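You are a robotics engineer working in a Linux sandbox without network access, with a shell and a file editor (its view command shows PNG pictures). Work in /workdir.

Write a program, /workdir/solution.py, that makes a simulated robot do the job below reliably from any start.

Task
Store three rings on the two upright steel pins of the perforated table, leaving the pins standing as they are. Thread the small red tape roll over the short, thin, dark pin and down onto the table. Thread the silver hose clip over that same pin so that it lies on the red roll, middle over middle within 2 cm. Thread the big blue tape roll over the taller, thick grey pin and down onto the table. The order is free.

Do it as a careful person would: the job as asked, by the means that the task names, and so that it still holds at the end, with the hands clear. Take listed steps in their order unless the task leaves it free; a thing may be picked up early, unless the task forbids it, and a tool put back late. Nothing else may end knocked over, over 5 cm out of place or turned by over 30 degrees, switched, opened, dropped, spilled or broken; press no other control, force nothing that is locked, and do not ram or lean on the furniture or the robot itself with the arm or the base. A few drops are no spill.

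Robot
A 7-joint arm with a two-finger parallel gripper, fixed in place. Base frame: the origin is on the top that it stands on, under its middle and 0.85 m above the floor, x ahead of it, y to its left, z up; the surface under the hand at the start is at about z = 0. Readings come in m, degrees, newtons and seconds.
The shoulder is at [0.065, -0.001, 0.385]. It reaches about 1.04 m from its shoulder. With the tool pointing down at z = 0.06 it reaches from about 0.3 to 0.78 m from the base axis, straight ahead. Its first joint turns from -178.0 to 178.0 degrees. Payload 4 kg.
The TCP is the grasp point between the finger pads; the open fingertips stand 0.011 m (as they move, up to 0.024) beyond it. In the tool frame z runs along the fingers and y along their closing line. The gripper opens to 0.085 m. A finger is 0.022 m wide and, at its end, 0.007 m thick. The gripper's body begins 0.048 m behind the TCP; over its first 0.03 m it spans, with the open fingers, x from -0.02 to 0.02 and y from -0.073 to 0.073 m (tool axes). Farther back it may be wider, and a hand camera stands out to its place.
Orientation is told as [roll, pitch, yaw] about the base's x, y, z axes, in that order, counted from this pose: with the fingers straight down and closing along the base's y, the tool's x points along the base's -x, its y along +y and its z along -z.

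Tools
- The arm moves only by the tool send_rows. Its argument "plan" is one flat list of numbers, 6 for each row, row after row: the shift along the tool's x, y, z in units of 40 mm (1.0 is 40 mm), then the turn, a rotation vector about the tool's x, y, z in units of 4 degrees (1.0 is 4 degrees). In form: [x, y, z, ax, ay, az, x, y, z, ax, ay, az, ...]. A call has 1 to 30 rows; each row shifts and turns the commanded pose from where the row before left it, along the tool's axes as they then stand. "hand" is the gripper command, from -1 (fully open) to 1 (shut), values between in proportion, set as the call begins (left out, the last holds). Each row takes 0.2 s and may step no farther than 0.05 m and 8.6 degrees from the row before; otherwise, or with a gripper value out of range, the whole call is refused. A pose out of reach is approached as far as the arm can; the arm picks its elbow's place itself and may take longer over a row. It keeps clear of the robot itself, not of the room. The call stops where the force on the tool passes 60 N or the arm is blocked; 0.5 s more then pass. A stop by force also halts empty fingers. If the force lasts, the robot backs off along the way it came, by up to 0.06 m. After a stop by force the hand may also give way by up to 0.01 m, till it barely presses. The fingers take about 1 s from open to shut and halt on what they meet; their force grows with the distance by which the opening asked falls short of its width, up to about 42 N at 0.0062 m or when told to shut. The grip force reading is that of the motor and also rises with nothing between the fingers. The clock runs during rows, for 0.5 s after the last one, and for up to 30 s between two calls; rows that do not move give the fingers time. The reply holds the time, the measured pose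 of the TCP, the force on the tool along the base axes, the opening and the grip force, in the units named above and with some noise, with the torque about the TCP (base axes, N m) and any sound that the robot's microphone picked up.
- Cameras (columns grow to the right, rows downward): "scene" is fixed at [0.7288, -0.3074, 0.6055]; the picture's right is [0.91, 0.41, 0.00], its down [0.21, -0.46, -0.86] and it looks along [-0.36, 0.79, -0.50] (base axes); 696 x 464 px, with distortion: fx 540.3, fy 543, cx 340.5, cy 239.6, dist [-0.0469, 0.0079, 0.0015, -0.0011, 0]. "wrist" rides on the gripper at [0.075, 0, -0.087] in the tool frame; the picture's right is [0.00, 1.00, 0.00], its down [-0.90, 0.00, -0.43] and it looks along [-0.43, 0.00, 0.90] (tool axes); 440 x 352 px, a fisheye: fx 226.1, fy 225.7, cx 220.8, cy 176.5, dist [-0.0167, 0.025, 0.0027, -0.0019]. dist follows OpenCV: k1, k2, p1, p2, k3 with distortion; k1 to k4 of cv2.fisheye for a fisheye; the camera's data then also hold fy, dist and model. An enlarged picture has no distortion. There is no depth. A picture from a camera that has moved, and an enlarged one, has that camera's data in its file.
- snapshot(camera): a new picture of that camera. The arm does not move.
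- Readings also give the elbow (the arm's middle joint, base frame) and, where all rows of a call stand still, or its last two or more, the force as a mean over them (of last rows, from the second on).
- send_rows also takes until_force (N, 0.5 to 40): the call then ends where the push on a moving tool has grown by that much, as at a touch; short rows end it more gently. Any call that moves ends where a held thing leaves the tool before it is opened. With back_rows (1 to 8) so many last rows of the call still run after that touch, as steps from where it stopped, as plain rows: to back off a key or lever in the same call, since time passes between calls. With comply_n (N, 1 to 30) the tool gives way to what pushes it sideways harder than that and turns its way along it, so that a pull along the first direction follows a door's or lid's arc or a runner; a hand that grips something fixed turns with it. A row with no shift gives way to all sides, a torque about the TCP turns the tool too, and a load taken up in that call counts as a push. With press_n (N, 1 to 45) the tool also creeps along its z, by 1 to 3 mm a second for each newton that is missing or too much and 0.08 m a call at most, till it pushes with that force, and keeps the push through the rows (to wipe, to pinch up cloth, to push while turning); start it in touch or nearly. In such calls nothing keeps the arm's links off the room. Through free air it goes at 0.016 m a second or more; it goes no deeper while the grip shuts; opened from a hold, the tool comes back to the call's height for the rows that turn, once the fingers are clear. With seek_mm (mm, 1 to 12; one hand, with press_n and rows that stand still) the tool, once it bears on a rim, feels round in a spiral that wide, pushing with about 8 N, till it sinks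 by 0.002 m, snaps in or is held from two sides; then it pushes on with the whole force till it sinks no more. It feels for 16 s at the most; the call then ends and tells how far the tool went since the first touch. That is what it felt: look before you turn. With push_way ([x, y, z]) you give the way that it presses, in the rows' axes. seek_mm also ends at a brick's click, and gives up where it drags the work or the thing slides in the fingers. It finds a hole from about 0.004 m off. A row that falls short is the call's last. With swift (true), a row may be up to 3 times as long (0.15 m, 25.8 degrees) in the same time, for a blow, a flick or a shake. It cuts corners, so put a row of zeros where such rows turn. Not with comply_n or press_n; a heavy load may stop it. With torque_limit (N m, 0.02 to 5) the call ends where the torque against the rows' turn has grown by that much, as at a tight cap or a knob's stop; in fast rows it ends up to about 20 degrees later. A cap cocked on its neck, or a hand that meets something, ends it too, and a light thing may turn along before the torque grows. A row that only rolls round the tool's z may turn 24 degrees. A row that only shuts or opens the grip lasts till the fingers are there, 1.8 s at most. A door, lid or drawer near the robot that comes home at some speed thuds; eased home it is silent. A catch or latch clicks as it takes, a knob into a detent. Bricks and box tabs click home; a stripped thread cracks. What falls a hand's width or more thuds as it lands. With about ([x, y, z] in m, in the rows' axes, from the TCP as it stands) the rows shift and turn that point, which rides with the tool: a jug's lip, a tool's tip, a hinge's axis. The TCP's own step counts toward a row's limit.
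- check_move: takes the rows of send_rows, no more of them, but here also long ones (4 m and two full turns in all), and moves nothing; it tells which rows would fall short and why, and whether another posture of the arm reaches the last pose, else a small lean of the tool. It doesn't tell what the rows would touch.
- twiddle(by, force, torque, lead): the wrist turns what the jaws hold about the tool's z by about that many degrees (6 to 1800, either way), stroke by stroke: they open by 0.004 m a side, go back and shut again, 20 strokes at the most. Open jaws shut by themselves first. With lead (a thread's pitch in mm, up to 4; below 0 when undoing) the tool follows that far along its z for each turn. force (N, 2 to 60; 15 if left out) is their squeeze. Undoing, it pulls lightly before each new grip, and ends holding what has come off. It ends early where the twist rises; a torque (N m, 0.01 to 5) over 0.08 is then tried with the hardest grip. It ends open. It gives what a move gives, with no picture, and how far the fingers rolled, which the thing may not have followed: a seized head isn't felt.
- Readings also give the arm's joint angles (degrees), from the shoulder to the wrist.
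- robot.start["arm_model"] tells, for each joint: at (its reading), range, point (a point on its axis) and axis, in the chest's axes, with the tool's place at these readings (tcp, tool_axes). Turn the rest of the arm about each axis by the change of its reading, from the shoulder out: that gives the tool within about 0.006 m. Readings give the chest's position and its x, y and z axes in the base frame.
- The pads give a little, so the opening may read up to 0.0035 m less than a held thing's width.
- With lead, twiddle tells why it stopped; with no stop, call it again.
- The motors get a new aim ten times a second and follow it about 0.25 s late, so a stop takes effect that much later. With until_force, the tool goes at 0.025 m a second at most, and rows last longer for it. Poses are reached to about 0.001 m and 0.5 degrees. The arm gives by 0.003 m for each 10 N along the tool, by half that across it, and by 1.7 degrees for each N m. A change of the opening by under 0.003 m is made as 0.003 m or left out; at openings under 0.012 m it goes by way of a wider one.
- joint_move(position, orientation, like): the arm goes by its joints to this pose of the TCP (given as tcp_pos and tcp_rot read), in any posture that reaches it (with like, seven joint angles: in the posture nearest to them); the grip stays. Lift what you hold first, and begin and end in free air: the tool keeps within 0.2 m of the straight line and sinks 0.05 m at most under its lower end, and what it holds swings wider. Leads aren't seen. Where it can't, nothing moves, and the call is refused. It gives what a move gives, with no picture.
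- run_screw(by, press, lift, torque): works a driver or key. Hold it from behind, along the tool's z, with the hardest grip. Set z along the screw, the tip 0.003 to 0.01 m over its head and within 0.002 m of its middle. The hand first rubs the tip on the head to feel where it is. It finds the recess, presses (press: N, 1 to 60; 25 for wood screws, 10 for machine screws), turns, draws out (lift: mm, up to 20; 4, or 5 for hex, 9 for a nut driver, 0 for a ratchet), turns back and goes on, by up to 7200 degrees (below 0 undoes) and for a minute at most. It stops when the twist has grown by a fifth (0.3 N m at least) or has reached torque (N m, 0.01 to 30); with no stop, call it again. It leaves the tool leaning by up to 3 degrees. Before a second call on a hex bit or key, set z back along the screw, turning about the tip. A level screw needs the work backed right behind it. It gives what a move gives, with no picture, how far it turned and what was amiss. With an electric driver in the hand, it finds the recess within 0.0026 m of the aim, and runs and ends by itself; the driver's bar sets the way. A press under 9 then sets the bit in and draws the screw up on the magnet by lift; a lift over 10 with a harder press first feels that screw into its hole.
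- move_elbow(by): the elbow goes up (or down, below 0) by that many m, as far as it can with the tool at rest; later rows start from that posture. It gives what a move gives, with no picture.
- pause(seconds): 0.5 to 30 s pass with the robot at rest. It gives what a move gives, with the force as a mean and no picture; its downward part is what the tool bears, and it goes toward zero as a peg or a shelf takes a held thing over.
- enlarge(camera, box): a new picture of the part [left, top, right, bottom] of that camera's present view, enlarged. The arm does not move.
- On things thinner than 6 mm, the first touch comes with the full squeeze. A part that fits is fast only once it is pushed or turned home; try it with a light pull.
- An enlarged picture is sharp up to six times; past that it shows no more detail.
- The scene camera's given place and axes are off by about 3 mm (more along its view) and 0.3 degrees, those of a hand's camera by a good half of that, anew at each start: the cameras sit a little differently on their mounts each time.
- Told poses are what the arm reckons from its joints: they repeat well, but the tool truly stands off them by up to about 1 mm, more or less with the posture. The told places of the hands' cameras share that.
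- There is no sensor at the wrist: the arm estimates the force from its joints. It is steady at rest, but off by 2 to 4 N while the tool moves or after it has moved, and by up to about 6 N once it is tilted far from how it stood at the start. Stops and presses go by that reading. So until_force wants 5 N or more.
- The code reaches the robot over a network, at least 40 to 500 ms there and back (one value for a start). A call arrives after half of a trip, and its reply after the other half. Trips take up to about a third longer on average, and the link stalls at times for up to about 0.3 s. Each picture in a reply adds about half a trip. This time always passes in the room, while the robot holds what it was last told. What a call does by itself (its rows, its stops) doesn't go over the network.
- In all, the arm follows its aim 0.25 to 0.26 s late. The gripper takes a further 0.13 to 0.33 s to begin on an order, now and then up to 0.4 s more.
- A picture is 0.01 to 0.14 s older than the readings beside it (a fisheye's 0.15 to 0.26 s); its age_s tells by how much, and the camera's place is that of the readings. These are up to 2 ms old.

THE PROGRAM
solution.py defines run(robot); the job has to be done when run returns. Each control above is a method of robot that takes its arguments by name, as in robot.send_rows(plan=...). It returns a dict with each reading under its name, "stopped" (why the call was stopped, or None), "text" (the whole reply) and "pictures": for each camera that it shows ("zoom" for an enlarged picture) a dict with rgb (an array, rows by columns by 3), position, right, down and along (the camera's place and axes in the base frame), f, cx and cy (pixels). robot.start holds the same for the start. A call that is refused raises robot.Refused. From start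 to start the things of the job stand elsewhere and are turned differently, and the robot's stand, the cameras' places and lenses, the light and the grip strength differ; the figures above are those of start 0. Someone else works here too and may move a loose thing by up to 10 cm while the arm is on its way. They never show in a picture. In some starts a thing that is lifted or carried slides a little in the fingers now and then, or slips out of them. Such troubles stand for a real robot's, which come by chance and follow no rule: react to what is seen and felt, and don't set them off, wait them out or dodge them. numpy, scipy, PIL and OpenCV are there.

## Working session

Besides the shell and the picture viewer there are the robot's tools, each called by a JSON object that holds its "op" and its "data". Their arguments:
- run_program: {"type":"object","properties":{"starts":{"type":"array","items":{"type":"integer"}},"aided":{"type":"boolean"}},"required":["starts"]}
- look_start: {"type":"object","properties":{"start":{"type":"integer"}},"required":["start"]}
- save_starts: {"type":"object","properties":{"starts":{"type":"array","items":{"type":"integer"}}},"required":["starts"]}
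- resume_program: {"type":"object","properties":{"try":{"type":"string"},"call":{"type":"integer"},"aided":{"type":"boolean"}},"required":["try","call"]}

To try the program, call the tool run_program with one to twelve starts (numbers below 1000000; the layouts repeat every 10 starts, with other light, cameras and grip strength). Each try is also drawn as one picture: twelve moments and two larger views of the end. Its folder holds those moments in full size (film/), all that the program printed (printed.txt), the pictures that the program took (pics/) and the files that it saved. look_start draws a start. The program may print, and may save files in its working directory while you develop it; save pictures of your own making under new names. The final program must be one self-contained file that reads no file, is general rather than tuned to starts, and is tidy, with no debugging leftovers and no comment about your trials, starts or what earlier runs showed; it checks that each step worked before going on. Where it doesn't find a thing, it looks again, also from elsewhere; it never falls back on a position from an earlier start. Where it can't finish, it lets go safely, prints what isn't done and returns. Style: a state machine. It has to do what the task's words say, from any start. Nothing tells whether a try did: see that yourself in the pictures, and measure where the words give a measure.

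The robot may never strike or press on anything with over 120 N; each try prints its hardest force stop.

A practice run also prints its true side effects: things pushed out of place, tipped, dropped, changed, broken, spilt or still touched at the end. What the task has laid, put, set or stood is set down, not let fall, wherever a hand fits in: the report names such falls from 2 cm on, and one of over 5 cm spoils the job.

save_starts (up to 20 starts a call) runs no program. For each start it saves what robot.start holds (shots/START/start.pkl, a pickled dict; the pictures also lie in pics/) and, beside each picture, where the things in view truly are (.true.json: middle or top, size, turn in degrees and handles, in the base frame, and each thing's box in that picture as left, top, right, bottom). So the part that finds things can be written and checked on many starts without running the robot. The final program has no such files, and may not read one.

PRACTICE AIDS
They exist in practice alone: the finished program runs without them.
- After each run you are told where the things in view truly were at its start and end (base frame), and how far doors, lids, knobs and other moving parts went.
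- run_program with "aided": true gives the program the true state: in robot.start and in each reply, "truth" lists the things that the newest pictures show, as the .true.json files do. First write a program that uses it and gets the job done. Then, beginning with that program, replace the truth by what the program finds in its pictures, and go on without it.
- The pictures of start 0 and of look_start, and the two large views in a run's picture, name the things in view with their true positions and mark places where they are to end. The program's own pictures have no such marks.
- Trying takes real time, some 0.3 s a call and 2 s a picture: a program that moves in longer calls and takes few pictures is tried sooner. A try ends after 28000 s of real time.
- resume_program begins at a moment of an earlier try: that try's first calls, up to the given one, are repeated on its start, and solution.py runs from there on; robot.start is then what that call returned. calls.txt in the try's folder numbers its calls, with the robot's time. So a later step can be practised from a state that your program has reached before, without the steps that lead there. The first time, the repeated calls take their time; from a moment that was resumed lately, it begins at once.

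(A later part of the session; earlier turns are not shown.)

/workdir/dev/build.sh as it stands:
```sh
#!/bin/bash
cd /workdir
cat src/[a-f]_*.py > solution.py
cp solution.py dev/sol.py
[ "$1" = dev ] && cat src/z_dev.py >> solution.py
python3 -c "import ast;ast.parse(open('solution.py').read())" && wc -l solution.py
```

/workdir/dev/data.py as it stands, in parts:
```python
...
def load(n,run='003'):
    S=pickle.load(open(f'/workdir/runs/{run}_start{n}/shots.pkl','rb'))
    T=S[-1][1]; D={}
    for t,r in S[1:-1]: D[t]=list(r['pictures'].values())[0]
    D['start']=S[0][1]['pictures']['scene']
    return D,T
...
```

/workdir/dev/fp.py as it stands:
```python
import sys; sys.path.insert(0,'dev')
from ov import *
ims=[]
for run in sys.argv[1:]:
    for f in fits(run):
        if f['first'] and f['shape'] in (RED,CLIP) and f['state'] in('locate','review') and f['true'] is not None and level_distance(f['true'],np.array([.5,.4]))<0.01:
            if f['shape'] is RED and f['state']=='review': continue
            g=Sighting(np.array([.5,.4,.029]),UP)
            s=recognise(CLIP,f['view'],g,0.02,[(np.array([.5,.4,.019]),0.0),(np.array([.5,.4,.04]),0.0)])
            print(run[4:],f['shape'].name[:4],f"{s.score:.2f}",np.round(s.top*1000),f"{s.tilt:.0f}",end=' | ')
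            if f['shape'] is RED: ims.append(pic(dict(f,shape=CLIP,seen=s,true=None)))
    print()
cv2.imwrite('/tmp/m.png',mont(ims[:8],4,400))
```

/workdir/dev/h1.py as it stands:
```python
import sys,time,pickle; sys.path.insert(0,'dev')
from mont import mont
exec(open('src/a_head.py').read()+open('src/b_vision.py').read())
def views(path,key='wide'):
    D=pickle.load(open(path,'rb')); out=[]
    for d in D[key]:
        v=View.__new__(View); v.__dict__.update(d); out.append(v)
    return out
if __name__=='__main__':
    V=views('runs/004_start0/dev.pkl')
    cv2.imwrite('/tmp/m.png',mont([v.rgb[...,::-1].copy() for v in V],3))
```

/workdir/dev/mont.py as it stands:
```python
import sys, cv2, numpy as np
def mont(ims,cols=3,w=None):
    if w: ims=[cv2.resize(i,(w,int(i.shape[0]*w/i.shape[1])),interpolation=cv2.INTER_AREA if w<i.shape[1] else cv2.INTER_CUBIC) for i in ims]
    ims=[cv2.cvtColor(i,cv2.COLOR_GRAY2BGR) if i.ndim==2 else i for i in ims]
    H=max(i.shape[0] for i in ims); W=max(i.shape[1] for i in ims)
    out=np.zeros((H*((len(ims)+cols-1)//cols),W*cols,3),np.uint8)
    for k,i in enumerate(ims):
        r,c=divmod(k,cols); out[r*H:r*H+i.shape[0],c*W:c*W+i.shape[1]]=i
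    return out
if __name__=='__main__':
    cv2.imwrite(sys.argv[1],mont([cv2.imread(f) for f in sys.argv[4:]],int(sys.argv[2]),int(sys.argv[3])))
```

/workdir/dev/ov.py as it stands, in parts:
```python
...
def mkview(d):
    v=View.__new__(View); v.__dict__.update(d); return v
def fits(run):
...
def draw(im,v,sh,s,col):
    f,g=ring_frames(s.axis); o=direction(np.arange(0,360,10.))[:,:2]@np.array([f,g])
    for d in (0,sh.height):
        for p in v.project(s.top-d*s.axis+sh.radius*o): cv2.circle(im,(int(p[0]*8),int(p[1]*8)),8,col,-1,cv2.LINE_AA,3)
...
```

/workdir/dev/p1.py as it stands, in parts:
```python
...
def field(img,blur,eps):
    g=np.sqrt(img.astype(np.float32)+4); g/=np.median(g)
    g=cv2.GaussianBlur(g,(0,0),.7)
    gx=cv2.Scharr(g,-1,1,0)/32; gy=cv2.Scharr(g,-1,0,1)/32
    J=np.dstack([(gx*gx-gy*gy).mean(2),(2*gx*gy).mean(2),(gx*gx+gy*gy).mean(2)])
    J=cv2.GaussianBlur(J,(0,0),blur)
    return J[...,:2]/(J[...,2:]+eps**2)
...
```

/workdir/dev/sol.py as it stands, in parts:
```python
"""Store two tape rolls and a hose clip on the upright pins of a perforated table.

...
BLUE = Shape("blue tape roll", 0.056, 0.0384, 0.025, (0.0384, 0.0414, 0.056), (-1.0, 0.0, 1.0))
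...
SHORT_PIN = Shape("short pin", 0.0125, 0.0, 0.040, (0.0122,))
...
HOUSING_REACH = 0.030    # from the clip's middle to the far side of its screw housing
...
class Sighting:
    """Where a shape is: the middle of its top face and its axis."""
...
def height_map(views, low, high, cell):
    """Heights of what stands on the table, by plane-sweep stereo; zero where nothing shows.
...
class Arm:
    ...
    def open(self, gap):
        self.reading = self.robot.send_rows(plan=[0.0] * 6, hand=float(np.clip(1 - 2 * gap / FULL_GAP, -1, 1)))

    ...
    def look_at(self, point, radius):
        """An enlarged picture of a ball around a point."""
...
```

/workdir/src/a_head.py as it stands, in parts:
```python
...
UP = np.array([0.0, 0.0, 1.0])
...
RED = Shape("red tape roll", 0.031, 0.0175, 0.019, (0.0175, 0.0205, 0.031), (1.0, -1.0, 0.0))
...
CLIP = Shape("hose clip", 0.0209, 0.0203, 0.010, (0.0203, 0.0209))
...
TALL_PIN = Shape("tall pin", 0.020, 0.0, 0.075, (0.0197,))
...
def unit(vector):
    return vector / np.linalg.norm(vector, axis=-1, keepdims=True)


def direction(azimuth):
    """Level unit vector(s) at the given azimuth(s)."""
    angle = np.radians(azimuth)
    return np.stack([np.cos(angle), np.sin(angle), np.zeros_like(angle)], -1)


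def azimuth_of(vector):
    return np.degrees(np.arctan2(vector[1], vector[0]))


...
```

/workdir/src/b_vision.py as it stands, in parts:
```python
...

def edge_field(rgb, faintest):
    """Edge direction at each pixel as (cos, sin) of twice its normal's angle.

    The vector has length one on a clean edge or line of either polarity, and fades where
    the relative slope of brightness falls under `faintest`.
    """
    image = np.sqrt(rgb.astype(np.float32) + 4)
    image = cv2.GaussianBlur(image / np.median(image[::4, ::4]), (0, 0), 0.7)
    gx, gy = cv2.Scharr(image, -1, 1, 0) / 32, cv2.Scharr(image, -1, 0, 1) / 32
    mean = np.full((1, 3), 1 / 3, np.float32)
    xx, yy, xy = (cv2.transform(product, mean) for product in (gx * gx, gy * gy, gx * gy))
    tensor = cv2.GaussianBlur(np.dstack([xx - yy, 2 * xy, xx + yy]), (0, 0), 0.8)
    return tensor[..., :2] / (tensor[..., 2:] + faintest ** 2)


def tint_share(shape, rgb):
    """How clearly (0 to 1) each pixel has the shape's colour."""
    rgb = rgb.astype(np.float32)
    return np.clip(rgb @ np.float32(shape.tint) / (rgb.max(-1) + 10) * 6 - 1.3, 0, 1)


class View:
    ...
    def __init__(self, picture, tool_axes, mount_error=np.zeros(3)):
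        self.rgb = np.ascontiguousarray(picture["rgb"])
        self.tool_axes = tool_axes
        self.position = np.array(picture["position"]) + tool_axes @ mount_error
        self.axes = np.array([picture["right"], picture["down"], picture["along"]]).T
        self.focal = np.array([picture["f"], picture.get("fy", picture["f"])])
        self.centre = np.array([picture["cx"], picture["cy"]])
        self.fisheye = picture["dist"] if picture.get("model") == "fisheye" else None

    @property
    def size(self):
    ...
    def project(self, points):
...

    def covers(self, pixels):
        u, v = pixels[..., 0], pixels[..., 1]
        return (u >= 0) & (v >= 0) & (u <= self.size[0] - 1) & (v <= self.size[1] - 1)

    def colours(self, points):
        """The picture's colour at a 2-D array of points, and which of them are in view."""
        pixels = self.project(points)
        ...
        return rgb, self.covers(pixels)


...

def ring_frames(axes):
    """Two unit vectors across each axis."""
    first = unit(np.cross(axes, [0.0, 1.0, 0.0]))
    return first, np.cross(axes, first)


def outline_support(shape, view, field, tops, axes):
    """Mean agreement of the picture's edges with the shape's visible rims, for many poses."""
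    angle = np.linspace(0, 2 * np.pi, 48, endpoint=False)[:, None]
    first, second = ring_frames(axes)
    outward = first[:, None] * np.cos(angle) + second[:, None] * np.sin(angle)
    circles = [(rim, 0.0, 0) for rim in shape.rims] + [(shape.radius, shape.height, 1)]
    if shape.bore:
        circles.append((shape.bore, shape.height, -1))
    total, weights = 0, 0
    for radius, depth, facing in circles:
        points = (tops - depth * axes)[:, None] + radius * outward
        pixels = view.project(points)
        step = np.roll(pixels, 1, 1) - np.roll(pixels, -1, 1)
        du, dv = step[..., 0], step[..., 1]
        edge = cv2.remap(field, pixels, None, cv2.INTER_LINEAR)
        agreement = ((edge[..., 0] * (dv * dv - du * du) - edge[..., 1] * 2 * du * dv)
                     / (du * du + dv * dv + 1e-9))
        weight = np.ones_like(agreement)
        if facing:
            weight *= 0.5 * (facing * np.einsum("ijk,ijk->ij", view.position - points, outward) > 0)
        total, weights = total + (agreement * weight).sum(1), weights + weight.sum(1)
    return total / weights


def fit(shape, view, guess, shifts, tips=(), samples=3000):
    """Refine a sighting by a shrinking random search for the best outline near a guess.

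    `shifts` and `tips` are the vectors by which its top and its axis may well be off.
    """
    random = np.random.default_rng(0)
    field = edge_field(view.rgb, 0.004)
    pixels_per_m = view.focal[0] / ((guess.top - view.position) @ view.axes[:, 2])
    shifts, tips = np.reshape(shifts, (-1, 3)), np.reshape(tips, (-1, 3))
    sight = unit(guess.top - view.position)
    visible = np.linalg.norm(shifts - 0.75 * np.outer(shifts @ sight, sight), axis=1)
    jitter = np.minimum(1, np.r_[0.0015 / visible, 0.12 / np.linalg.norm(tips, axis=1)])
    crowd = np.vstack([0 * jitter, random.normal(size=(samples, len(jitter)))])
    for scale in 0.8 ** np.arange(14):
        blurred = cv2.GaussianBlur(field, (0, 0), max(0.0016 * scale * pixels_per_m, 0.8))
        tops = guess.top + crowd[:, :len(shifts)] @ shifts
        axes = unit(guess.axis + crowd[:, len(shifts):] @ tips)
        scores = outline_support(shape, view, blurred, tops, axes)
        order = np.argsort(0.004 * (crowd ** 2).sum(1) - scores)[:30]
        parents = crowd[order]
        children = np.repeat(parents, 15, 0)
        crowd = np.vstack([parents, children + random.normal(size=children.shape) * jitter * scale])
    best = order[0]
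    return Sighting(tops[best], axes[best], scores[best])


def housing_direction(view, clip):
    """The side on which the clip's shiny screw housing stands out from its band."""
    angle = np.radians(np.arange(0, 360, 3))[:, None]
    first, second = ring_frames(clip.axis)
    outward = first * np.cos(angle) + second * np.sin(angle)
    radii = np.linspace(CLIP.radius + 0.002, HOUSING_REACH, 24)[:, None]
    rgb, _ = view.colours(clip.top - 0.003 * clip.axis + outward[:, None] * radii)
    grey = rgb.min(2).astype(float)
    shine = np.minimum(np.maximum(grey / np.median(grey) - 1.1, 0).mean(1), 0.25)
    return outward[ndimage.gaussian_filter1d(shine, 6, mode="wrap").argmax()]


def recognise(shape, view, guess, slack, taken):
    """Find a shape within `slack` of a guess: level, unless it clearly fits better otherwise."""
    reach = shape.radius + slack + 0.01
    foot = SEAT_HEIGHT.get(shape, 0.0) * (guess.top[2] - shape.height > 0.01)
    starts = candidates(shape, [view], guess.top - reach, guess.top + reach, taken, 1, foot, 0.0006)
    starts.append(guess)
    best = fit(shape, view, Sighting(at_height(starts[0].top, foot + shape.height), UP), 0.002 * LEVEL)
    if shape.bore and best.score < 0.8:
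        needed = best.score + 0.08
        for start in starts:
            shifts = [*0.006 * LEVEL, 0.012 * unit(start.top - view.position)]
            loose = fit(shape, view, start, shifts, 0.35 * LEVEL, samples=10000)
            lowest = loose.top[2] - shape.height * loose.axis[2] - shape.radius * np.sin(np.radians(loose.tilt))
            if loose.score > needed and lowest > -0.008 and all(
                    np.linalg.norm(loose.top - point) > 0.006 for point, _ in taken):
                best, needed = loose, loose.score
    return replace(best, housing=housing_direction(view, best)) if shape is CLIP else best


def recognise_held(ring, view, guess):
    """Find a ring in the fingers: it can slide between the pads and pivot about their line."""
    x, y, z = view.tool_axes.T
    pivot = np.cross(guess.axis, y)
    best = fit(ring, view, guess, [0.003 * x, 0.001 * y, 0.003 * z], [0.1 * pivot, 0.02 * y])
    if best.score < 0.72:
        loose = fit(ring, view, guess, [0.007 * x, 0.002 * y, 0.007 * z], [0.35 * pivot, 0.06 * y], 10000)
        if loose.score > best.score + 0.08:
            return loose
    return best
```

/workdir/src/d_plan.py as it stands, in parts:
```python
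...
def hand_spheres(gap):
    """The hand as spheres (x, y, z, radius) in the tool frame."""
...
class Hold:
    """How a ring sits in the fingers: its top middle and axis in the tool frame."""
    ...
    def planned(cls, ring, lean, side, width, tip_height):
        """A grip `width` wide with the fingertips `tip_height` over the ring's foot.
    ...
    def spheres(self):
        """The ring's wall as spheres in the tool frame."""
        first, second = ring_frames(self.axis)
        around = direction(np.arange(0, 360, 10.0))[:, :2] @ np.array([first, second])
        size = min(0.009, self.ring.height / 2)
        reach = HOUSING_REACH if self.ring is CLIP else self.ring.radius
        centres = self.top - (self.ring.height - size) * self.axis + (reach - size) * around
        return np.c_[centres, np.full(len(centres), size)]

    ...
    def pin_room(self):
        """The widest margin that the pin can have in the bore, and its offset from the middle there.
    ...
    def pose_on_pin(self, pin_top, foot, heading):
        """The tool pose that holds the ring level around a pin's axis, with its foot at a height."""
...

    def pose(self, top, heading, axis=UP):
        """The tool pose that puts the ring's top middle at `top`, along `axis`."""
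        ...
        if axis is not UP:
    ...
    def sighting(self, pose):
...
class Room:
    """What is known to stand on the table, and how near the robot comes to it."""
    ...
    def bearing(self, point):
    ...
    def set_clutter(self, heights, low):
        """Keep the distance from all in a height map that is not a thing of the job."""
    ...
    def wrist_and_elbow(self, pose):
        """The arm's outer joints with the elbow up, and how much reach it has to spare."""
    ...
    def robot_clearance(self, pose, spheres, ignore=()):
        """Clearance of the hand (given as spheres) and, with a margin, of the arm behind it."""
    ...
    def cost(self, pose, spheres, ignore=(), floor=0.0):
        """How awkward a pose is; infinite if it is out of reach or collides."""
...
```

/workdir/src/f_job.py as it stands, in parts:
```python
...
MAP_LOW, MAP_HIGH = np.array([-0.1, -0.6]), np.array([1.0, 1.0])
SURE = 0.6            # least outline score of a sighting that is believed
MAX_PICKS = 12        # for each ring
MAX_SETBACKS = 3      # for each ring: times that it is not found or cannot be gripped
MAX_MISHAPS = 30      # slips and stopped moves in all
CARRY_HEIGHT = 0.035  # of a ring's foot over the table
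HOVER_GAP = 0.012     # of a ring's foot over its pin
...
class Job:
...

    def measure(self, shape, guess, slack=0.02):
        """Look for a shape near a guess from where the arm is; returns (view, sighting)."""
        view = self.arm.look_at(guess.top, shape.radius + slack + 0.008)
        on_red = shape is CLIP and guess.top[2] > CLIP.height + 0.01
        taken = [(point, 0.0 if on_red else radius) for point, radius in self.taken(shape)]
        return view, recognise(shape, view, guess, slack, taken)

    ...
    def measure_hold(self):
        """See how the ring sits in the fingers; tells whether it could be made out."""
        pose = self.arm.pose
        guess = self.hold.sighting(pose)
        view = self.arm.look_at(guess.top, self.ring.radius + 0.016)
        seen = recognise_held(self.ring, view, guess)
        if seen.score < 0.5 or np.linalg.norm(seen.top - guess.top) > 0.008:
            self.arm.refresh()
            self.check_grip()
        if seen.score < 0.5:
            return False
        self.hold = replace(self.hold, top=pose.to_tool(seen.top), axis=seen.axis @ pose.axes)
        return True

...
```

View /tmp/m.png

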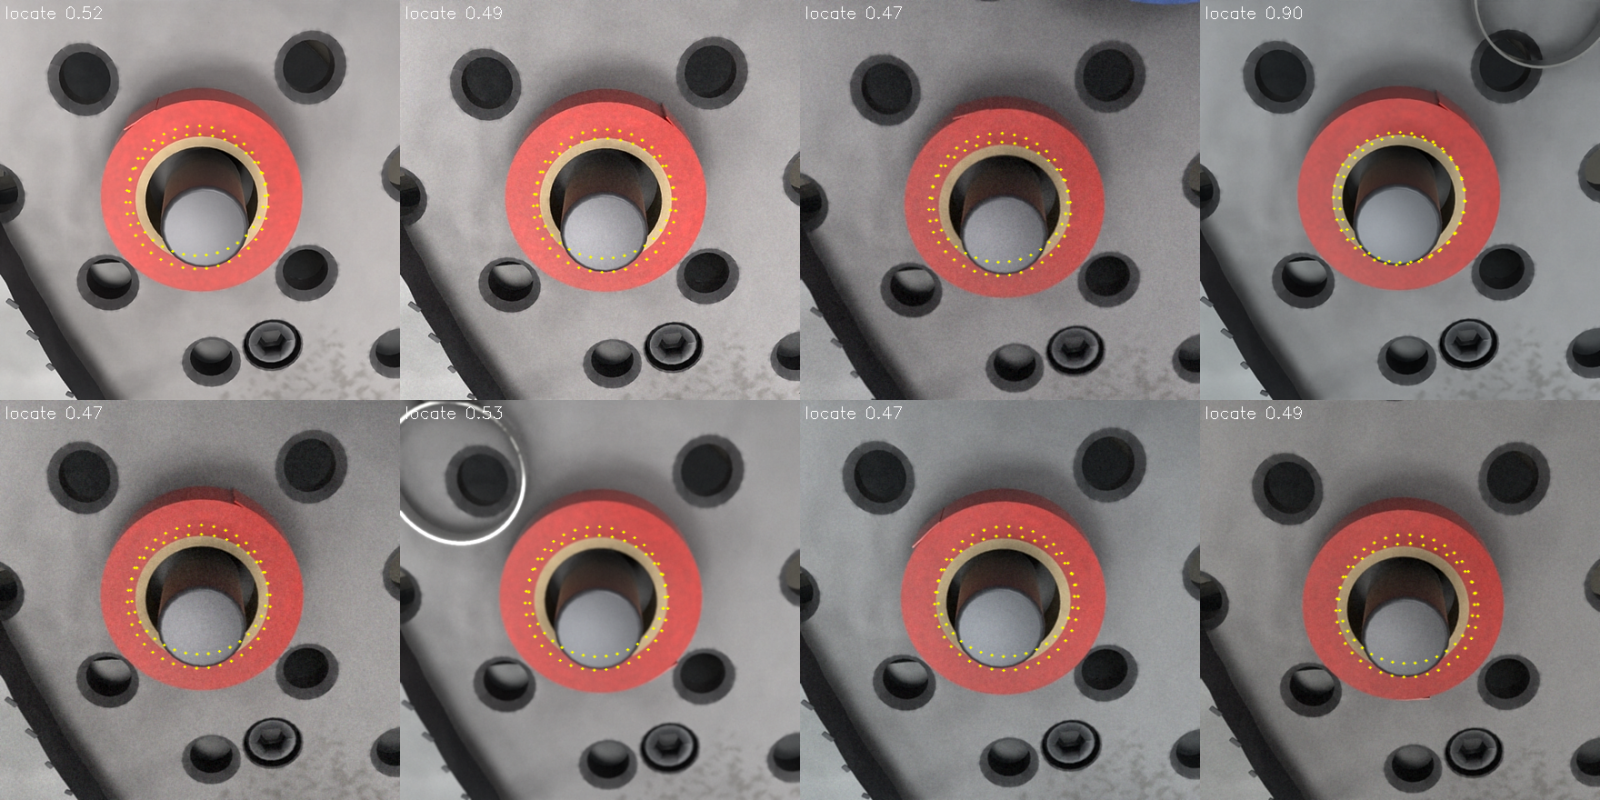

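```bash
cd /workdir && python3 - <<'E'
p='src/b_vision.py'; s=open(p).read()
s=s.replace('''        self.fisheye = picture["dist"] if picture.get("model") == "fisheye" else None
''','''        self.fisheye = picture["dist"] if picture.get("model") == "fisheye" else None
        self.explained = np.zeros(self.rgb.shape[:2], np.uint8)
''')
s=s.replace('''    def covers(self, pixels):''','''    def pixels_per_m(self, point):
        return self.focal[0] / np.linalg.norm(point - self.position)

    def explain(self, shape, sighting):
        """Mark the top rims of a known thing, so that they are not taken for another's."""
        width = int(0.0025 * self.pixels_per_m(sighting.top)) + 1
        for rim in shape.rims:
            pixels = self.project(sighting.top + rim * around(sighting.axis, 60))
            if self.covers(pixels).any():
                cv2.polylines(self.explained, [np.int32(np.rint(pixels))], True, 1, width)

    def covers(self, pixels):''')
a=s.index('def ring_frames'); b=s.index('def outline_support')
s=s[:a]+s[b:]
s=s.replace('''    angle = np.linspace(0, 2 * np.pi, 48, endpoint=False)[:, None]
    first, second = ring_frames(axes)
    outward = first[:, None] * np.cos(angle) + second[:, None] * np.sin(angle)
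''','''    outward = around(axes, 48)
''')
s=s.replace('''                     / (du * du + dv * dv + 1e-9))
''','''                     / (du * du + dv * dv + 1e-9)) + edge[..., 2]
''')
s=s.replace('''    field = edge_field(view.rgb, 0.004)
    pixels_per_m = view.focal[0] / ((guess.top - view.position) @ view.axes[:, 2])
''','''    field = np.dstack([edge_field(view.rgb, 0.004), np.zeros_like(view.explained)])
    field[view.explained > 0] = (0, 0, UNDECIDED)
    blur = 0.0016 * view.pixels_per_m(guess.top)
''')
s=s.replace("max(0.0016 * scale * pixels_per_m, 0.8)","max(blur * scale, 0.8)")
s=s.replace('''    angle = np.radians(np.arange(0, 360, 3))[:, None]
    first, second = ring_frames(clip.axis)
    outward = first * np.cos(angle) + second * np.sin(angle)
''','''    outward = around(clip.axis, 120)
''')
s=s.replace('''def edge_field(rgb''','''SURE = 0.6        # least outline score of a sighting that is believed
UNDECIDED = 0.45  # outline score where the edges belong to something else


def edge_field(rgb''')
s=s.replace('''            if loose.score > needed and lowest > -0.008 and all(
                    np.linalg.norm(loose.top - point) > 0.006 for point, _ in taken):
''','''            if loose.score > needed and lowest > -0.008:
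''')
s=s.replace("    if best.score < 0.72:\n","    if best.score < SURE:\n")
open(p,'w').write(s)
p='src/a_head.py'; s=open(p).read()
s=s.replace('''def azimuth_of(''','''def around(axes, count):
    """So many unit vectors, evenly spread around each axis."""
    first = unit(np.cross(axes, [0.0, 1.0, 0.0]))
    frames = np.stack([first, np.cross(axes, first)], -2)
    return direction(np.arange(count) * 360 / count)[:, :2] @ frames


def azimuth_of(''')
open(p,'w').write(s)
p='src/d_plan.py'; s=open(p).read()
s=s.replace('''        first, second = ring_frames(self.axis)
        around = direction(np.arange(0, 360, 10.0))[:, :2] @ np.array([first, second])
''','')
s=s.replace("(reach - size) * around\n","(reach - size) * around(self.axis, 36)\n")
open(p,'w').write(s)
p='src/f_job.py'; s=open(p).read()
s=s.replace("SURE = 0.6            # least outline score of a sighting that is believed\n","")
s=s.replace('''    def measure(self, shape, guess, slack=0.02):
        """Look for a shape near a guess from where the arm is; returns (view, sighting)."""
        view = self.arm.look_at(guess.top, shape.radius + slack + 0.008)
''','''    def close_up(self, shape, guess, slack):
        """An enlarged picture of where a shape should be."""
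        view = self.arm.look_at(guess.top, shape.radius + slack + 0.008)
        if shape is CLIP:
            for other in (RED, TALL_PIN):
                if other in self.room.things:
                    view.explain(other, self.room.things[other])
        return view

    def measure(self, shape, guess, slack=0.02):
        """Look for a shape near a guess from where the arm is; returns (view, sighting)."""
        view = self.close_up(shape, guess, slack)
''')
s=s.replace('''        view = self.arm.look_at(guess.top, self.ring.radius + 0.016)
        seen = recognise_held(self.ring, view, guess)
''','''        seen = recognise_held(self.ring, self.close_up(self.ring, guess, 0.008), guess)
''')
open(p,'w').write(s)
p='dev/ov.py'; s=open(p).read()
s=s.replace("v.__dict__.update(d); return v","v.__dict__.update(d); v.__dict__.setdefault('explained',np.zeros(v.rgb.shape[:2],np.uint8)); return v")
s=s.replace("f,g=ring_frames(s.axis); o=direction(np.arange(0,360,10.))[:,:2]@np.array([f,g])","o=around(s.axis,36)")
open(p,'w').write(s)
p='dev/fp.py'; s=open(p).read()
s=s.replace("            g=Sighting","            if f['shape'] is RED: red=f['seen']\n            f['view'].explain(RED,red)\n            g=Sighting")
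open(p,'w').write(s)
E
cat > dev/ih.py <<'E'
import sys; sys.path.insert(0,'dev')
from ov import *
def inhand(ring,view,guess,slide,pitch,n=3000):
    x,y,z=view.tool_axes.T
    return fit(ring,view,guess,[slide*x,0.001*y,slide*z],[np.radians(pitch)*np.cross(guess.axis,y),0.02*y],n)
for run in sys.argv[1:]:
    red=None
    for f in fits(run):
        if f['shape'] is RED and f['state']=='locate' and f['first']: red=f['seen']
        if not f['first'] or f['true'] is None or f['shape'] is not CLIP: continue
        if f['guess'].top[2]<f['shape'].height+0.022 or f['state'] in('locate','review','search','pick'): continue
        v=f['view']; sh=f['shape']; g=f['guess']; tr=f['true']-(UP*0.002 if sh is CLIP else 0)
        v.explain(RED,red)
        out=f"{run[4:]:8} {sh.name[:4]} {f['state'][:4]} t{f['T']['tilt']:2.0f} g{str(np.round((g.top-tr)@v.tool_axes*1000).astype(int)):11}"
        for s in (f['seen'],inhand(sh,v,g,0.003,6),inhand(sh,v,g,0.007,18,10000)):
            out+=f" | {s.score:.2f} {str(np.round((s.top-tr)@v.tool_axes*1000).astype(int)):12} t{s.tilt:2.0f}"
        print(out)
E
dev/build.sh dev; python3 dev/fp.py 011_start2{3,4,5,6,7,8,9} 009_start11 009_start20 009_start22 | sed 's/start//g'; python3 dev/ih.py 011_start2{3,4,5,6,7,8,9} 009_start11 009_start20 009_start22 008_start11
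```

```text
1346 solution.py
23 red  0.48 [500. 398.  19.] 26 | 23 hose 0.67 [499. 400.  29.] 0 | 23 hose 0.67 [499. 400.  29.] 0 | 
24 red  0.52 [500. 398.  15.] 22 | 24 hose 0.67 [499. 401.  29.] 0 | 24 hose 0.67 [500. 401.  29.] 0 | 
25 red  0.47 [501. 398.  17.] 16 | 25 hose 0.66 [502. 401.  29.] 0 | 25 hose 0.66 [503. 401.  29.] 0 | 
26 red  0.47 [500. 397.  16.] 23 | 26 hose 0.76 [508. 406.  48.] 20 | 26 hose 0.75 [509. 406.  49.] 20 | 
27 red  0.47 [499. 399.  17.] 17 | 27 hose 0.67 [501. 397.  29.] 0 | 27 hose 0.67 [501. 397.  29.] 0 | 
28 red  0.48 [500. 397.  17.] 23 | 28 hose 0.76 [507. 406.  41.] 28 | 28 hose 0.67 [500. 400.  29.] 0 | 
29 red  0.47 [497. 396.  13.] 11 | 29 hose 0.77 [503. 403.  35.] 25 | 29 hose 0.77 [503. 403.  35.] 26 | 
11 red  0.49 [500. 399.  16.] 23 | 11 hose 0.68 [502. 400.  29.] 0 | 11 hose 0.68 [502. 401.  29.] 0 | 
20 red  0.50 [498. 401.  17.] 19 | 20 hose 0.69 [498. 400.  29.] 0 | 20 hose 0.69 [498. 400.  29.] 0 | 
22 red  0.48 [497. 399.  14.] 20 | 22 hose 0.67 [500. 402.  29.] 0 | 22 hose 0.66 [501. 402.  29.] 0 | 
start23  hose carr t 1 g[-2 -1  1]  | 0.91 [-2  0  1]   t 1 | 0.73 [-1  0  0]   t 4 | 0.73 [-1  0  0]   t 4
start24  hose carr t 3 g[0 1 1]     | 0.85 [0 0 2]      t 1 | 0.67 [0 0 1]      t 3 | 0.68 [0 0 1]      t 3
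start25  hose carr t 0 g[0 0 1]     | 0.77 [0 0 0]      t 2 | 0.64 [ 0  0 -1]   t 6 | 0.64 [ 0  0 -1]   t 6
start26  hose carr t 1 g[-1  1  0]  | 0.90 [-2  1  2]   t 1 | 0.85 [-2  1  2]   t 1 | 0.85 [-2  1  2]   t 1
start27  hose carr t 4 g[0 1 0]     | 0.84 [0 1 0]      t 1 | 0.76 [0 1 1]      t 1 | 0.76 [0 1 1]      t 1
start28  hose carr t 2 g[-2 -1  2]  | 0.80 [-1 -1  2]   t 1 | 0.76 [-2 -1  3]   t 1 | 0.76 [-3 -1  5]   t 3
start29  hose carr t 7 g[ 1  0 -2]  | 0.71 [ 0  0 -1]   t 1 | 0.58 [ 2  1 -2]   t 4 | 0.58 [ 2  1 -2]   t 5
start29  hose carr t25 g[-3  0  7]  | 0.76 [-4  0  7]   t13 | 0.58 [-4  0  7]   t10 | 0.61 [ 1  0 -5]   t18
start29  hose carr t12 g[-4  0  9]  | 0.78 [-4  0  8]   t 6 | 0.77 [ 1  0 -1]   t 4 | 0.77 [ 1  0 -2]   t 4
start11  hose carr t 1 g[-1  0  0]  | 0.81 [-2 -1  1]   t 3 | 0.79 [-1 -1  0]   t 2 | 0.79 [-1 -1  0]   t 2
start20  hose carr t 3 g[0 0 0]     | 0.85 [-4  0  9]   t12 | 0.68 [-1  0 -1]   t 0 | 0.68 [-1  0 -1]   t 0
start20  hose carr t10 g[-5  0  9]  | 0.84 [-7 -1 11]   t13 | 0.65 [-6 -1  8]   t12 | 0.65 [-6 -1  8]   t13
start20  hose carr t 5 g[-7  0 10]  | 0.84 [-6  0  9]   t 9 | 0.66 [-6  0  9]   t 2 | 0.68 [-5  0  9]   t15
start20  hose carr t 4 g[-6  0  9]  | 0.78 [-5  0  9]   t 3 | 0.63 [-4  0  8]   t 1 | 0.63 [-4  0  8]   t 0
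start22  hose carr t 1 g[-2  0  1]  | 0.82 [-2  0  3]   t 2 | 0.78 [-2  0  2]   t 1 | 0.79 [-2  0  3]   t 1
start11  hose carr t 4 g[-3 -1  3]  | 0.63 [-3 -1  4]   t 3 | 0.69 [-2 -1  2]   t 3 | 0.69 [-2 -1  2]   t 3
```

```bash
cd /workdir && python3 - <<'E'
p='src/b_vision.py'; s=open(p).read()
s=s.replace('''        self.explained = np.zeros(self.rgb.shape[:2], np.uint8)
''','')
a=s.index("    def pixels_per_m"); b=s.index("    def covers")
s=s[:a]+s[b:]
s=s.replace(") + edge[..., 2]\n",")\n")
s=s.replace('''    field = np.dstack([edge_field(view.rgb, 0.004), np.zeros_like(view.explained)])
    field[view.explained > 0] = (0, 0, UNDECIDED)
    blur = 0.0016 * view.pixels_per_m(guess.top)
''','''    field = edge_field(view.rgb, 0.004)
    blur = 0.0016 * view.focal[0] / np.linalg.norm(guess.top - view.position)
''')
s=s.replace('''SURE = 0.6        # least outline score of a sighting that is believed
UNDECIDED = 0.45  # outline score where the edges belong to something else
''','''SURE = 0.6   # least outline score of a sighting that is believed
''')
s=s.replace('''            if loose.score > needed and lowest > -0.008:
''','''            if loose.score > needed and lowest > -0.008 and all(
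                    np.linalg.norm(loose.top - point) > 0.006 for point, _ in taken):
''')
a=s.index("def housing_direction"); b=s.index("def recognise(")
s=s[:a]+'''def with_housing(view, clip):
    """Add the side on which the clip's shiny screw housing stands out from its band.

    A circle with plain red all around it is no clip but the core of the red roll.
    """
    outward = around(clip.axis, 120)
    radii = np.linspace(CLIP.radius + 0.002, HOUSING_REACH, 24)[:, None]
    rgb, _ = view.colours(clip.top - 0.003 * clip.axis + outward[:, None] * radii)
    grey = rgb.min(2).astype(float)
    shine = np.minimum(np.maximum(grey / np.median(grey) - 1.1, 0).mean(1), 0.25)
    shine, red = ndimage.gaussian_filter1d([shine, tint_share(RED, rgb).mean(1)], 6, mode="wrap")
    return replace(clip, housing=outward[shine.argmax()], score=clip.score * (red.min() < 0.6))


'''+s[b:]
s=s.replace("    return replace(best, housing=housing_direction(view, best)) if shape is CLIP else best","    return with_housing(view, best) if shape is CLIP else best")
open(p,'w').write(s)
p='src/f_job.py'; s=open(p).read()
a=s.index("    def close_up"); b=s.index("    def measure(self")
s=s[:a]+s[b:]
s=s.replace("        view = self.close_up(shape, guess, slack)\n","        view = self.arm.look_at(guess.top, shape.radius + slack + 0.008)\n")
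s=s.replace("self.close_up(self.ring, guess, 0.008), guess)","self.arm.look_at(guess.top, self.ring.radius + 0.016), guess)")
open(p,'w').write(s)
p='dev/fp.py'; s=open(p).read()
s=s.replace("            f['view'].explain(RED,red)\n","")
s=s.replace("            print(run[4:]","            o=around(s.axis,120); rgb,_=f['view'].colours(s.top-0.003*s.axis+o[:,None]*np.linspace(.023,.03,24)[:,None]); print(f\"r{ndimage.gaussian_filter1d(tint_share(RED,rgb).mean(1),6,mode='wrap').min():.2f}\",end=' ')\n            print(run[4:]")
open(p,'w').write(s)
E
dev/build.sh dev; python3 dev/fp.py 011_start2{3,4,5,6,7,8,9} 009_start11 009_start20 009_start22 | sed 's/start//g'
```

```text
1328 solution.py
r0.81 23 red  0.00 [500. 403.  29.] 0 | r0.24 23 hose 0.97 [499. 400.  29.] 0 | r0.24 23 hose 0.97 [499. 400.  29.] 0 | 
r0.86 24 red  0.00 [503. 403.  29.] 0 | r0.09 24 hose 0.96 [500. 401.  29.] 0 | r0.09 24 hose 0.96 [500. 401.  29.] 0 | 
r0.78 25 red  0.00 [503. 404.  29.] 0 | r0.23 25 hose 0.95 [502. 401.  29.] 0 | r0.23 25 hose 0.94 [502. 401.  29.] 0 | 
r0.90 26 red  0.00 [499. 399.  13.] 22 | r0.18 26 hose 0.97 [500. 400.  29.] 0 | r0.19 26 hose 0.97 [500. 400.  29.] 0 | 
r0.87 27 red  0.00 [502. 402.  29.] 0 | r0.11 27 hose 0.95 [501. 399.  29.] 0 | r0.10 27 hose 0.94 [501. 398.  29.] 0 | 
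r0.83 28 red  0.00 [502. 403.  29.] 0 | r0.24 28 hose 0.94 [501. 401.  29.] 0 | r0.19 28 hose 0.95 [500. 400.  29.] 0 | 
r0.89 29 red  0.00 [502. 401.  29.] 0 | r0.16 29 hose 0.94 [500. 400.  29.] 0 | r0.16 29 hose 0.95 [500. 400.  29.] 0 | 
r0.84 11 red  0.00 [503. 403.  29.] 0 | r0.17 11 hose 0.93 [501. 401.  29.] 0 | r0.17 11 hose 0.91 [502. 401.  29.] 0 | 
r0.84 20 red  0.00 [502. 404.  29.] 0 | r0.24 20 hose 0.96 [499. 400.  29.] 0 | r0.24 20 hose 0.95 [499. 400.  29.] 0 | 
r0.94 22 red  0.00 [499. 399.  12.] 20 | r0.19 22 hose 0.93 [501. 402.  29.] 0 | r0.19 22 hose 0.93 [501. 402.  29.] 0 | 
```

```bash
cd /workdir && python3 - <<'E'
import json,glob,pickle
seen={}
for f in glob.glob('shots/*/**/*.true.json',recursive=True):
    d=json.load(open(f))
    for t in (d if isinstance(d,list) else d.get('things',d)):
        seen.setdefault(t['name'],t)
for n,t in seen.items(): print(n,t['centre'],t['size'],t['yaw'])
s=pickle.load(open('shots/0/start.pkl','rb')); print(s['arm_model'])
E
grep -hE " e0\.(3|4[0-3])" runs/011_*/log.txt runs/009_*/log.txt | cut -c1-170
```

```text
insulating tape [0.57, 0.09, 0.01] [0.062, 0.062, 0.019] 174.0
short stop pin [0.5, 0.4, 0.005] [0.025, 0.025, 0.07] 90.0
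hose clip [0.556, 0.641, 0.006] [0.042, 0.049, 0.012] 148.0
masking tape [0.64, 0.466, 0.013] [0.112, 0.112, 0.025] -159.0
long stop pin [0.35, 0.55, 0.023] [0.04, 0.04, 0.105] 90.0
grey metal block [0.316, 0.166, 0.144] [0.163, 0.052, 0.248] 90.0
    #98 t193.3 send n13  (694.3,451.5,75.5) [-0.3, 49.8, -111.6] F[1.2, 1.3, 2.2] gap43.2/0.1 q[-1, 85, -56, 69, 45, 12, 31] e0.42  
    #113 t228.5 send n15 {'until_force': 7} (372.2,497.0,33.0) [0.4, 52.0, -137.3] F[0.5, 0.4, 1.6] gap20.4/44.0 q[111, 91, 58, 119, -169, 47, 93] e0.37  
    #114 t230.2 send n11 {'until_force': 6} (372.3,497.1,32.6) [0.3, 51.9, -137.4] F[0.6, 1.6, 3.4] gap20.4/43.9 q[110, 91, 58, 119, -169, 47, 93] e0.37 stopped in row 4:
    #115 t231.5 send n1 {'hand': 0.39} (372.3,497.1,32.6) [0.3, 51.9, -137.5] F[1.7, 1.2, 1.8] gap26.4/0.1 q[110, 91, 58, 119, -169, 47, 93] e0.37  
    #109 t228.5 send n13  (651.3,457.9,76.0) [0.2, 49.8, -179.9] F[-2.2, 3.3, 0.1] gap43.2/0.1 q[81, 86, 64, 76, -55, 17, -28] e0.41  
    #160 t283.2 send n12  (516.7,435.2,109.0) [0.5, 50.3, -154.5] F[-1.8, -1.2, 3.4] gap20.0/41.8 q[99, 91, 78, 114, 40, -46, -117] e0.37  
    #161 t286.2 send n12  (374.4,498.4,119.2) [-0.6, 49.6, -138.1] F[0.8, -3.8, 2.0] gap18.4/41.9 q[114, 90, 79, 123, 37, -55, -110] e0.38  Traceback (most recent call last):
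  File "<stdin>", line 7, in <module>
KeyError: 'size'
```

```bash
cd /workdir && sed -n '/== LOCATE blue/,/== REVIEW/p' runs/011_start28/log.txt | grep -E "^==|^    #.* q|plan_" | sed -E 's/ F\[[^]]*\]//; s/ tape roll//' | cut -c1-150; python3 - <<'E'
import json,glob,pickle
s=pickle.load(open('shots/0/start.pkl','rb')); print(s['arm_model'])
E
```

```text
== LOCATE blue t183.8 
    #95 t187.1 send n8  (565.8,405.9,114.9) [0.1, 20.0, -141.3] gap84.8/0.1 q[33, 53, -10, 86, 19, 23, -16] e0.64  
== PICK blue t187.1 
  plan_grip  -> (Hold((1.5,-45.5,11.2) ax[0.77, 0.0, -0.64] gap21.0) <(694.3,452.6,31.0) h69 l50>) 0.4s
    #97 t189.9 send n1 {'hand': -0.01} (566.9,406.5,114.8) [0.1, 20.0, -141.3] gap43.2/0.0 q[33, 53, -10, 85, 19, 23, -16] e0.64  
    #98 t193.3 send n13  (694.3,451.5,75.5) [-0.3, 49.8, -111.6] gap43.2/0.1 q[-1, 85, -56, 69, 45, 12, 31] e0.42  
    #99 t198.8 move n0  (693.9,452.4,75.6) [-0.3, 49.8, -111.5] gap43.2/0.0 q[16, 72, -14, 70, -79, 25, 123] e0.51  
    #101 t202.5 send n4  (694.0,451.8,60.5) [0.0, 50.3, -111.3] gap43.2/0.0 q[15, 74, -16, 69, -81, 24, 127] e0.50  
    #102 t204.4 send n6 {'until_force': 8} (694.0,452.0,31.9) [0.4, 49.8, -111.0] gap43.2/0.0 q[15, 78, -16, 67, -82, 23, 129] e0.48  
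    #103 t206.3 send n1 {'hand': 1.0} (694.1,452.1,31.8) [0.5, 49.8, -110.8] gap20.4/43.6 q[15, 78, -17, 67, -82, 23, 130] e0.48  
    #104 t208.4 send n7 {'until_force': 12} (694.1,452.6,67.0) [0.0, 49.6, -111.2] gap20.4/43.8 q[16, 73, -14, 69, -80, 25, 124] e0.51  
== CARRY blue t208.4 Hold((0.3,-45.5,9.7) ax[0.75, 0.02, -0.66] gap21.0)
    #106 t212.0 send n5  (694.3,452.0,99.3) [-0.1, 49.7, -111.3] gap20.4/44.3 q[17, 70, -12, 71, -78, 26, 120] e0.53  
    #107 t215.5 send n13  (540.0,525.2,109.6) [0.8, 49.3, -124.0] gap20.4/43.9 q[56, 60, 19, 99, -148, 34, 146] e0.59  
    #108 t218.9 send n13  (372.1,497.1,118.7) [1.7, 48.8, -137.1] gap20.4/43.6 q[103, 66, 50, 122, -166, 36, 115] e0.55  
    #109 t220.3 move n0  (372.3,497.6,118.8) [1.3, 48.4, -137.4] gap20.4/43.5 q[99, 63, 44, 121, -172, 34, 125] e0.57  
== THREAD blue t220.3 Hold((2.1,-46.3,10.1) ax[0.79, 0.0, -0.61] gap21.0)
    #111 t222.9 send n3 {'until_force': 7} (372.4,497.2,111.6) [0.7, 52.5, -137.5] gap20.4/43.7 q[103, 69, 48, 123, -174, 42, 120] e0.53  
    #112 t224.8 send n6 {'until_force': 7} (373.1,498.2,94.1) [0.2, 52.0, -137.8] gap20.4/43.1 q[106, 76, 55, 122, -168, 44, 107] e0.48  
== SEAT blue t224.8 Hold((2.1,-46.3,10.1) ax[0.79, 0.0, -0.61] gap21.0)
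    #113 t228.5 send n15 {'until_force': 7} (372.2,497.0,33.0) [0.4, 52.0, -137.3] gap20.4/44.0 q[111, 91, 58, 119, -169, 47, 93] e0.37  
    #114 t230.2 send n11 {'until_force': 6} (372.3,497.1,32.6) [0.3, 51.9, -137.4] gap20.4/43.9 q[110, 91, 58, 119, -169, 47, 93] e0.37 stopped in row
== RELEASE blue t230.2 Hold((2.1,-46.3,10.1) ax[0.79, 0.0, -0.61] gap21.0)
    #115 t231.5 send n1 {'hand': 0.39} (372.3,497.1,32.6) [0.3, 51.9, -137.5] gap26.4/0.1 q[110, 91, 58, 119, -169, 47, 93] e0.37  
    #116 t235.8 send n18 {'until_force': 12} (371.4,496.7,120.4) [0.3, 51.9, -137.5] gap26.4/0.1 q[111, 78, 64, 124, -158, 46, 94] e0.46  
== LOCATE blue t235.8 
    #117 t240.2 send n12  (303.5,388.7,348.5) [0.1, 22.4, -122.3] gap26.4/0.0 q[119, 43, 102, 113, -62, 69, 59] e0.69  
    #118 t241.5 send n3  (304.2,389.9,350.8) [0.0, 21.8, -121.8] gap26.4/0.0 q[118, 43, 102, 112, -61, 70, 59] e0.69  
    #119 t242.6 move n0  (304.2,389.9,350.8) [0.0, 21.8, -121.8] gap26.4/0.0 q[118, 43, 102, 112, -61, 70, 59] e0.69  
    #120 t244.2 send n5  (304.5,389.7,419.9) [0.0, 21.8, -121.8] gap26.4/0.0 q[119, 42, 111, 103, -57, 80, 54] e0.69  
    #121 t250.2 join n0  (215.6,291.1,450.5) [-0.2, -0.1, -118.1] gap26.4/0.0 q[62, 3, 0, 96, 0, 82, 0] e0.81  
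    #122 t254.7 send n18  (348.7,534.5,135.4) [0.2, 0.0, -118.1] gap26.4/0.0 q[61, 56, 0, 68, 1, 56, 0] e0.62  
    #123 t256.6 send n1 {'hand': -1.0} (348.7,534.5,135.7) [0.2, 0.1, -118.1] gap85.2/0.2 q[61, 56, 0, 69, 1, 56, 0] e0.62  
== CHOOSE blue t256.6 
== REVIEW blue t256.6 
{'at': [83.94, 17.5, -4.06, 91.94, 1.24, 70.73, 91.74], 'range': [[-175.0, 175.0], [-126.0, 126.0], [-175.0, 175.0], [2.0, 145.0], [-175.0, 175.0], [-117.0, 117.0], [-175.0, 175.0]], 'point': [[0.06, 0.0, -0.1283], [0.0653, -0.0006, 0.0], [0.0784, 0.0617, 0.2007], [0.0787, 0.1248, 0.4015], [0.0783, 0.3216, 0.3324], [0.0812, 0.4215, 0.2972], [0.0809, 0.4211, 0.1297]], 'axis': [[0.0, 0.0, 1.0], [-0.9944, 0.1055, 0.0], [-0.0317, -0.2991, -0.9537], [-0.999, 0.0381, 0.0213], [-0.0289, -0.9428, 0.3321], [-0.9995, 0.031, 0.001], [0.001, 0.0022, 1.0]], 'slides': [False, False, False, False, False, False, False], 'tcp': [0.0807, 0.4208, -0.0123], 'tool_axes': [[-1.0, 0.0006, 0.001], [0.0006, 1.0, -0.0022], [-0.001, -0.0022, -1.0]]}
```

```bash
cd /workdir && cat dev/h5.py | head -30; cat > dev/rm.py <<'E'
import sys; sys.path.insert(0,'dev')
from ov import *
import os
def room_of(run):
    D=pickle.load(open(f'runs/{run}/dev.pkl','rb'))
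    st=pickle.load(open('shots/0/start.pkl','rb'))
    room=Room(st['arm_model'],st['chest position'])
    room.things[SHORT_PIN]=Sighting(np.array([.5,.4,.04]),UP); room.things[TALL_PIN]=Sighting(np.array([.35,.55,.075]),UP)
    for f in fits(run):
        if f['shape'] not in room.things and f['state']=='locate': room.things[f['shape']]=f['seen']
    c=f'/tmp/hm_{run}.npy'
    if not os.path.exists(c): np.save(c,height_map([mkview(v) for v in D['wide']],MAP_LOW,MAP_HIGH,Room.CELL))
    room.set_clutter(np.load(c),MAP_LOW)
    return room
def wrist_angles(room,pose):
    w,e,_=room.wrist_and_elbow(pose); f=unit(w-e); side=unit(np.cross(UP,w-room.shoulder)); down=np.cross(side,f)
    z=pose.axes[:,2]
    return np.degrees(np.arctan2(z@side,z@down)),np.degrees(np.arccos(z@f))
if __name__=='__main__':
    room=room_of('011_start28')
    room.things[RED]=Sighting(np.array([.5,.4,.019]),UP); room.things[CLIP]=Sighting(np.array([.5,.4,.029]),UP)
    for lean in (40,45,50):
      for side in (-1,1):
        hold=Hold.planned(BLUE,lean,side,0.021,0.007)
        print(lean,side,'margin',round(hold.pin_room[0]*1000,1))
        if lean==45: continue
        hand=np.vstack([hand_spheres(hold.gap), hand_spheres(hold.gap + 0.005)])
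        for tw in range(-90,91,15):
            p=hold.pose_on_pin(room.things[TALL_PIN].top,0,62+tw)
            q5,q6=wrist_angles(room,p)
            print(f"  {tw}:{room.cost(p,hand,(BLUE,TALL_PIN),-.005):.1f}/{room.robot_clearance(p,hand,(BLUE,TALL_PIN))*1000:.0f}mm/{q5:.0f},{q6:.0f}",end='')
        print()
    for xy in ((.635,.465),(.609,.61),(.672,.287),(.513,.572),(.7,.5)):
        print(xy,end=' ')
        hold=Hold.planned(BLUE,45,-1,0.021,0.007); top=np.array([*xy,.025])
        for tw in range(-90,91,30):
            p=hold.pose(top,room.bearing(top)+tw); q5,q6=wrist_angles(room,p)
            print(f"  {tw}:{room.wrist_and_elbow(p)[2]*1000:.0f}mm/{q5:.0f},{q6:.0f}",end='')
        print()
E
python3 dev/rm.py
```

```text
import sys; sys.path.insert(0,'dev')
from h1 import *
from h3 import col
exec(open('src/c_map.py').read())
ims=[]
for s in (11,12,13,14,16,18):
    V=views(f'runs/007_start{s}/dev.pkl')
    t=time.time()
    M=height_map(V,np.array([-0.1,-0.4]),np.array([0.95,0.9]),0.005)
    print(time.time()-t)
    im=cv2.resize(col(M,M>0),None,fx=2,fy=2,interpolation=0)
    cv2.rectangle(im,(int((.085+.4)*400),int((.289+.1)*400)),(int((.2475+.4)*400),int((.341+.1)*400)),(255,255,255),1)
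    ims+=[im]
cv2.imwrite('/tmp/m.png',mont(ims,3))
40 -1 margin 2.4
  -90:inf/-17mm/-38,84  -75:inf/-17mm/-45,64  -60:inf/-19mm/-57,49  -45:inf/-43mm/-76,37  -30:inf/-15mm/-106,30  -15:7.5/1mm/-141,30  0:inf/-1mm/-171,33  15:0.9/13mm/163,35  30:5.4/3mm/136,35  45:6.1/2mm/105,35  60:0.3/33mm/76,40  75:0.5/45mm/56,51  90:0.7/47mm/42,64
40 1 margin 2.4
  -90:inf/-43mm/-42,65  -75:inf/-21mm/-55,51  -60:0.9/15mm/-76,41  -45:0.2/52mm/-104,35  -30:0.1/63mm/-135,35  -15:0.1/41mm/-162,35  0:4.0/4mm/171,33  15:inf/-1mm/141,30  30:0.3/29mm/107,30  45:0.2/44mm/77,37  60:0.3/47mm/57,49  75:0.5/49mm/46,64  90:2.8/32mm/38,83
45 -1 margin 4.1
45 1 margin 4.1
50 -1 margin 5.7
  -90:inf/-17mm/-46,98  -75:inf/-19mm/-53,71  -60:inf/-17mm/-67,56  -45:inf/-38mm/-88,46  -30:inf/-17mm/-117,43  -15:inf/-1mm/-146,47  0:inf/-1mm/-172,53  15:2.9/6mm/164,55  30:inf/-37mm/139,51  45:inf/-29mm/110,47  60:1.1/14mm/82,50  75:0.5/48mm/61,60  90:0.7/42mm/47,74
50 1 margin 5.7
  -90:inf/-39mm/-46,74  -75:inf/-17mm/-60,60  -60:0.7/17mm/-82,50  -45:0.2/43mm/-110,47  -30:0.1/56mm/-138,51  -15:0.1/31mm/-164,55  0:inf/-26mm/172,54  15:inf/-40mm/147,47  30:inf/-6mm/118,43  45:0.2/39mm/89,46  60:0.3/46mm/67,56  75:0.6/51mm/53,71  90:inf/-60mm/46,97
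(0.635, 0.465)   -90:-93mm/-43,95  -60:22mm/-51,63  -30:134mm/-89,30  0:203mm/-170,22  30:192mm/115,29  60:109mm/64,50  90:-7mm/42,95
(0.609, 0.61)   -90:-170mm/-43,94  -60:-55mm/-46,73  -30:57mm/-63,33  0:124mm/-157,8  30:114mm/88,25  60:32mm/53,58  90:-83mm/43,95
(0.672, 0.287)   -90:-33mm/-43,95  -60:81mm/-58,55  -30:193mm/-105,32  0:192mm/-172,33  30:202mm/128,35  60:168mm/72,47  90:52mm/43,77
(0.513, 0.572)   -90:-83mm/-43,95  -60:31mm/-52,61  -30:143mm/-92,30  0:212mm/-171,24  30:202mm/118,30  60:118mm/65,49  90:2mm/42,91
(0.7, 0.5)   -90:-162mm/-43,94  -60:-47mm/-46,74  -30:65mm/-66,32  0:132mm/-161,10  30:122mm/91,25  60:40mm/54,57  90:-75mm/43,95
```

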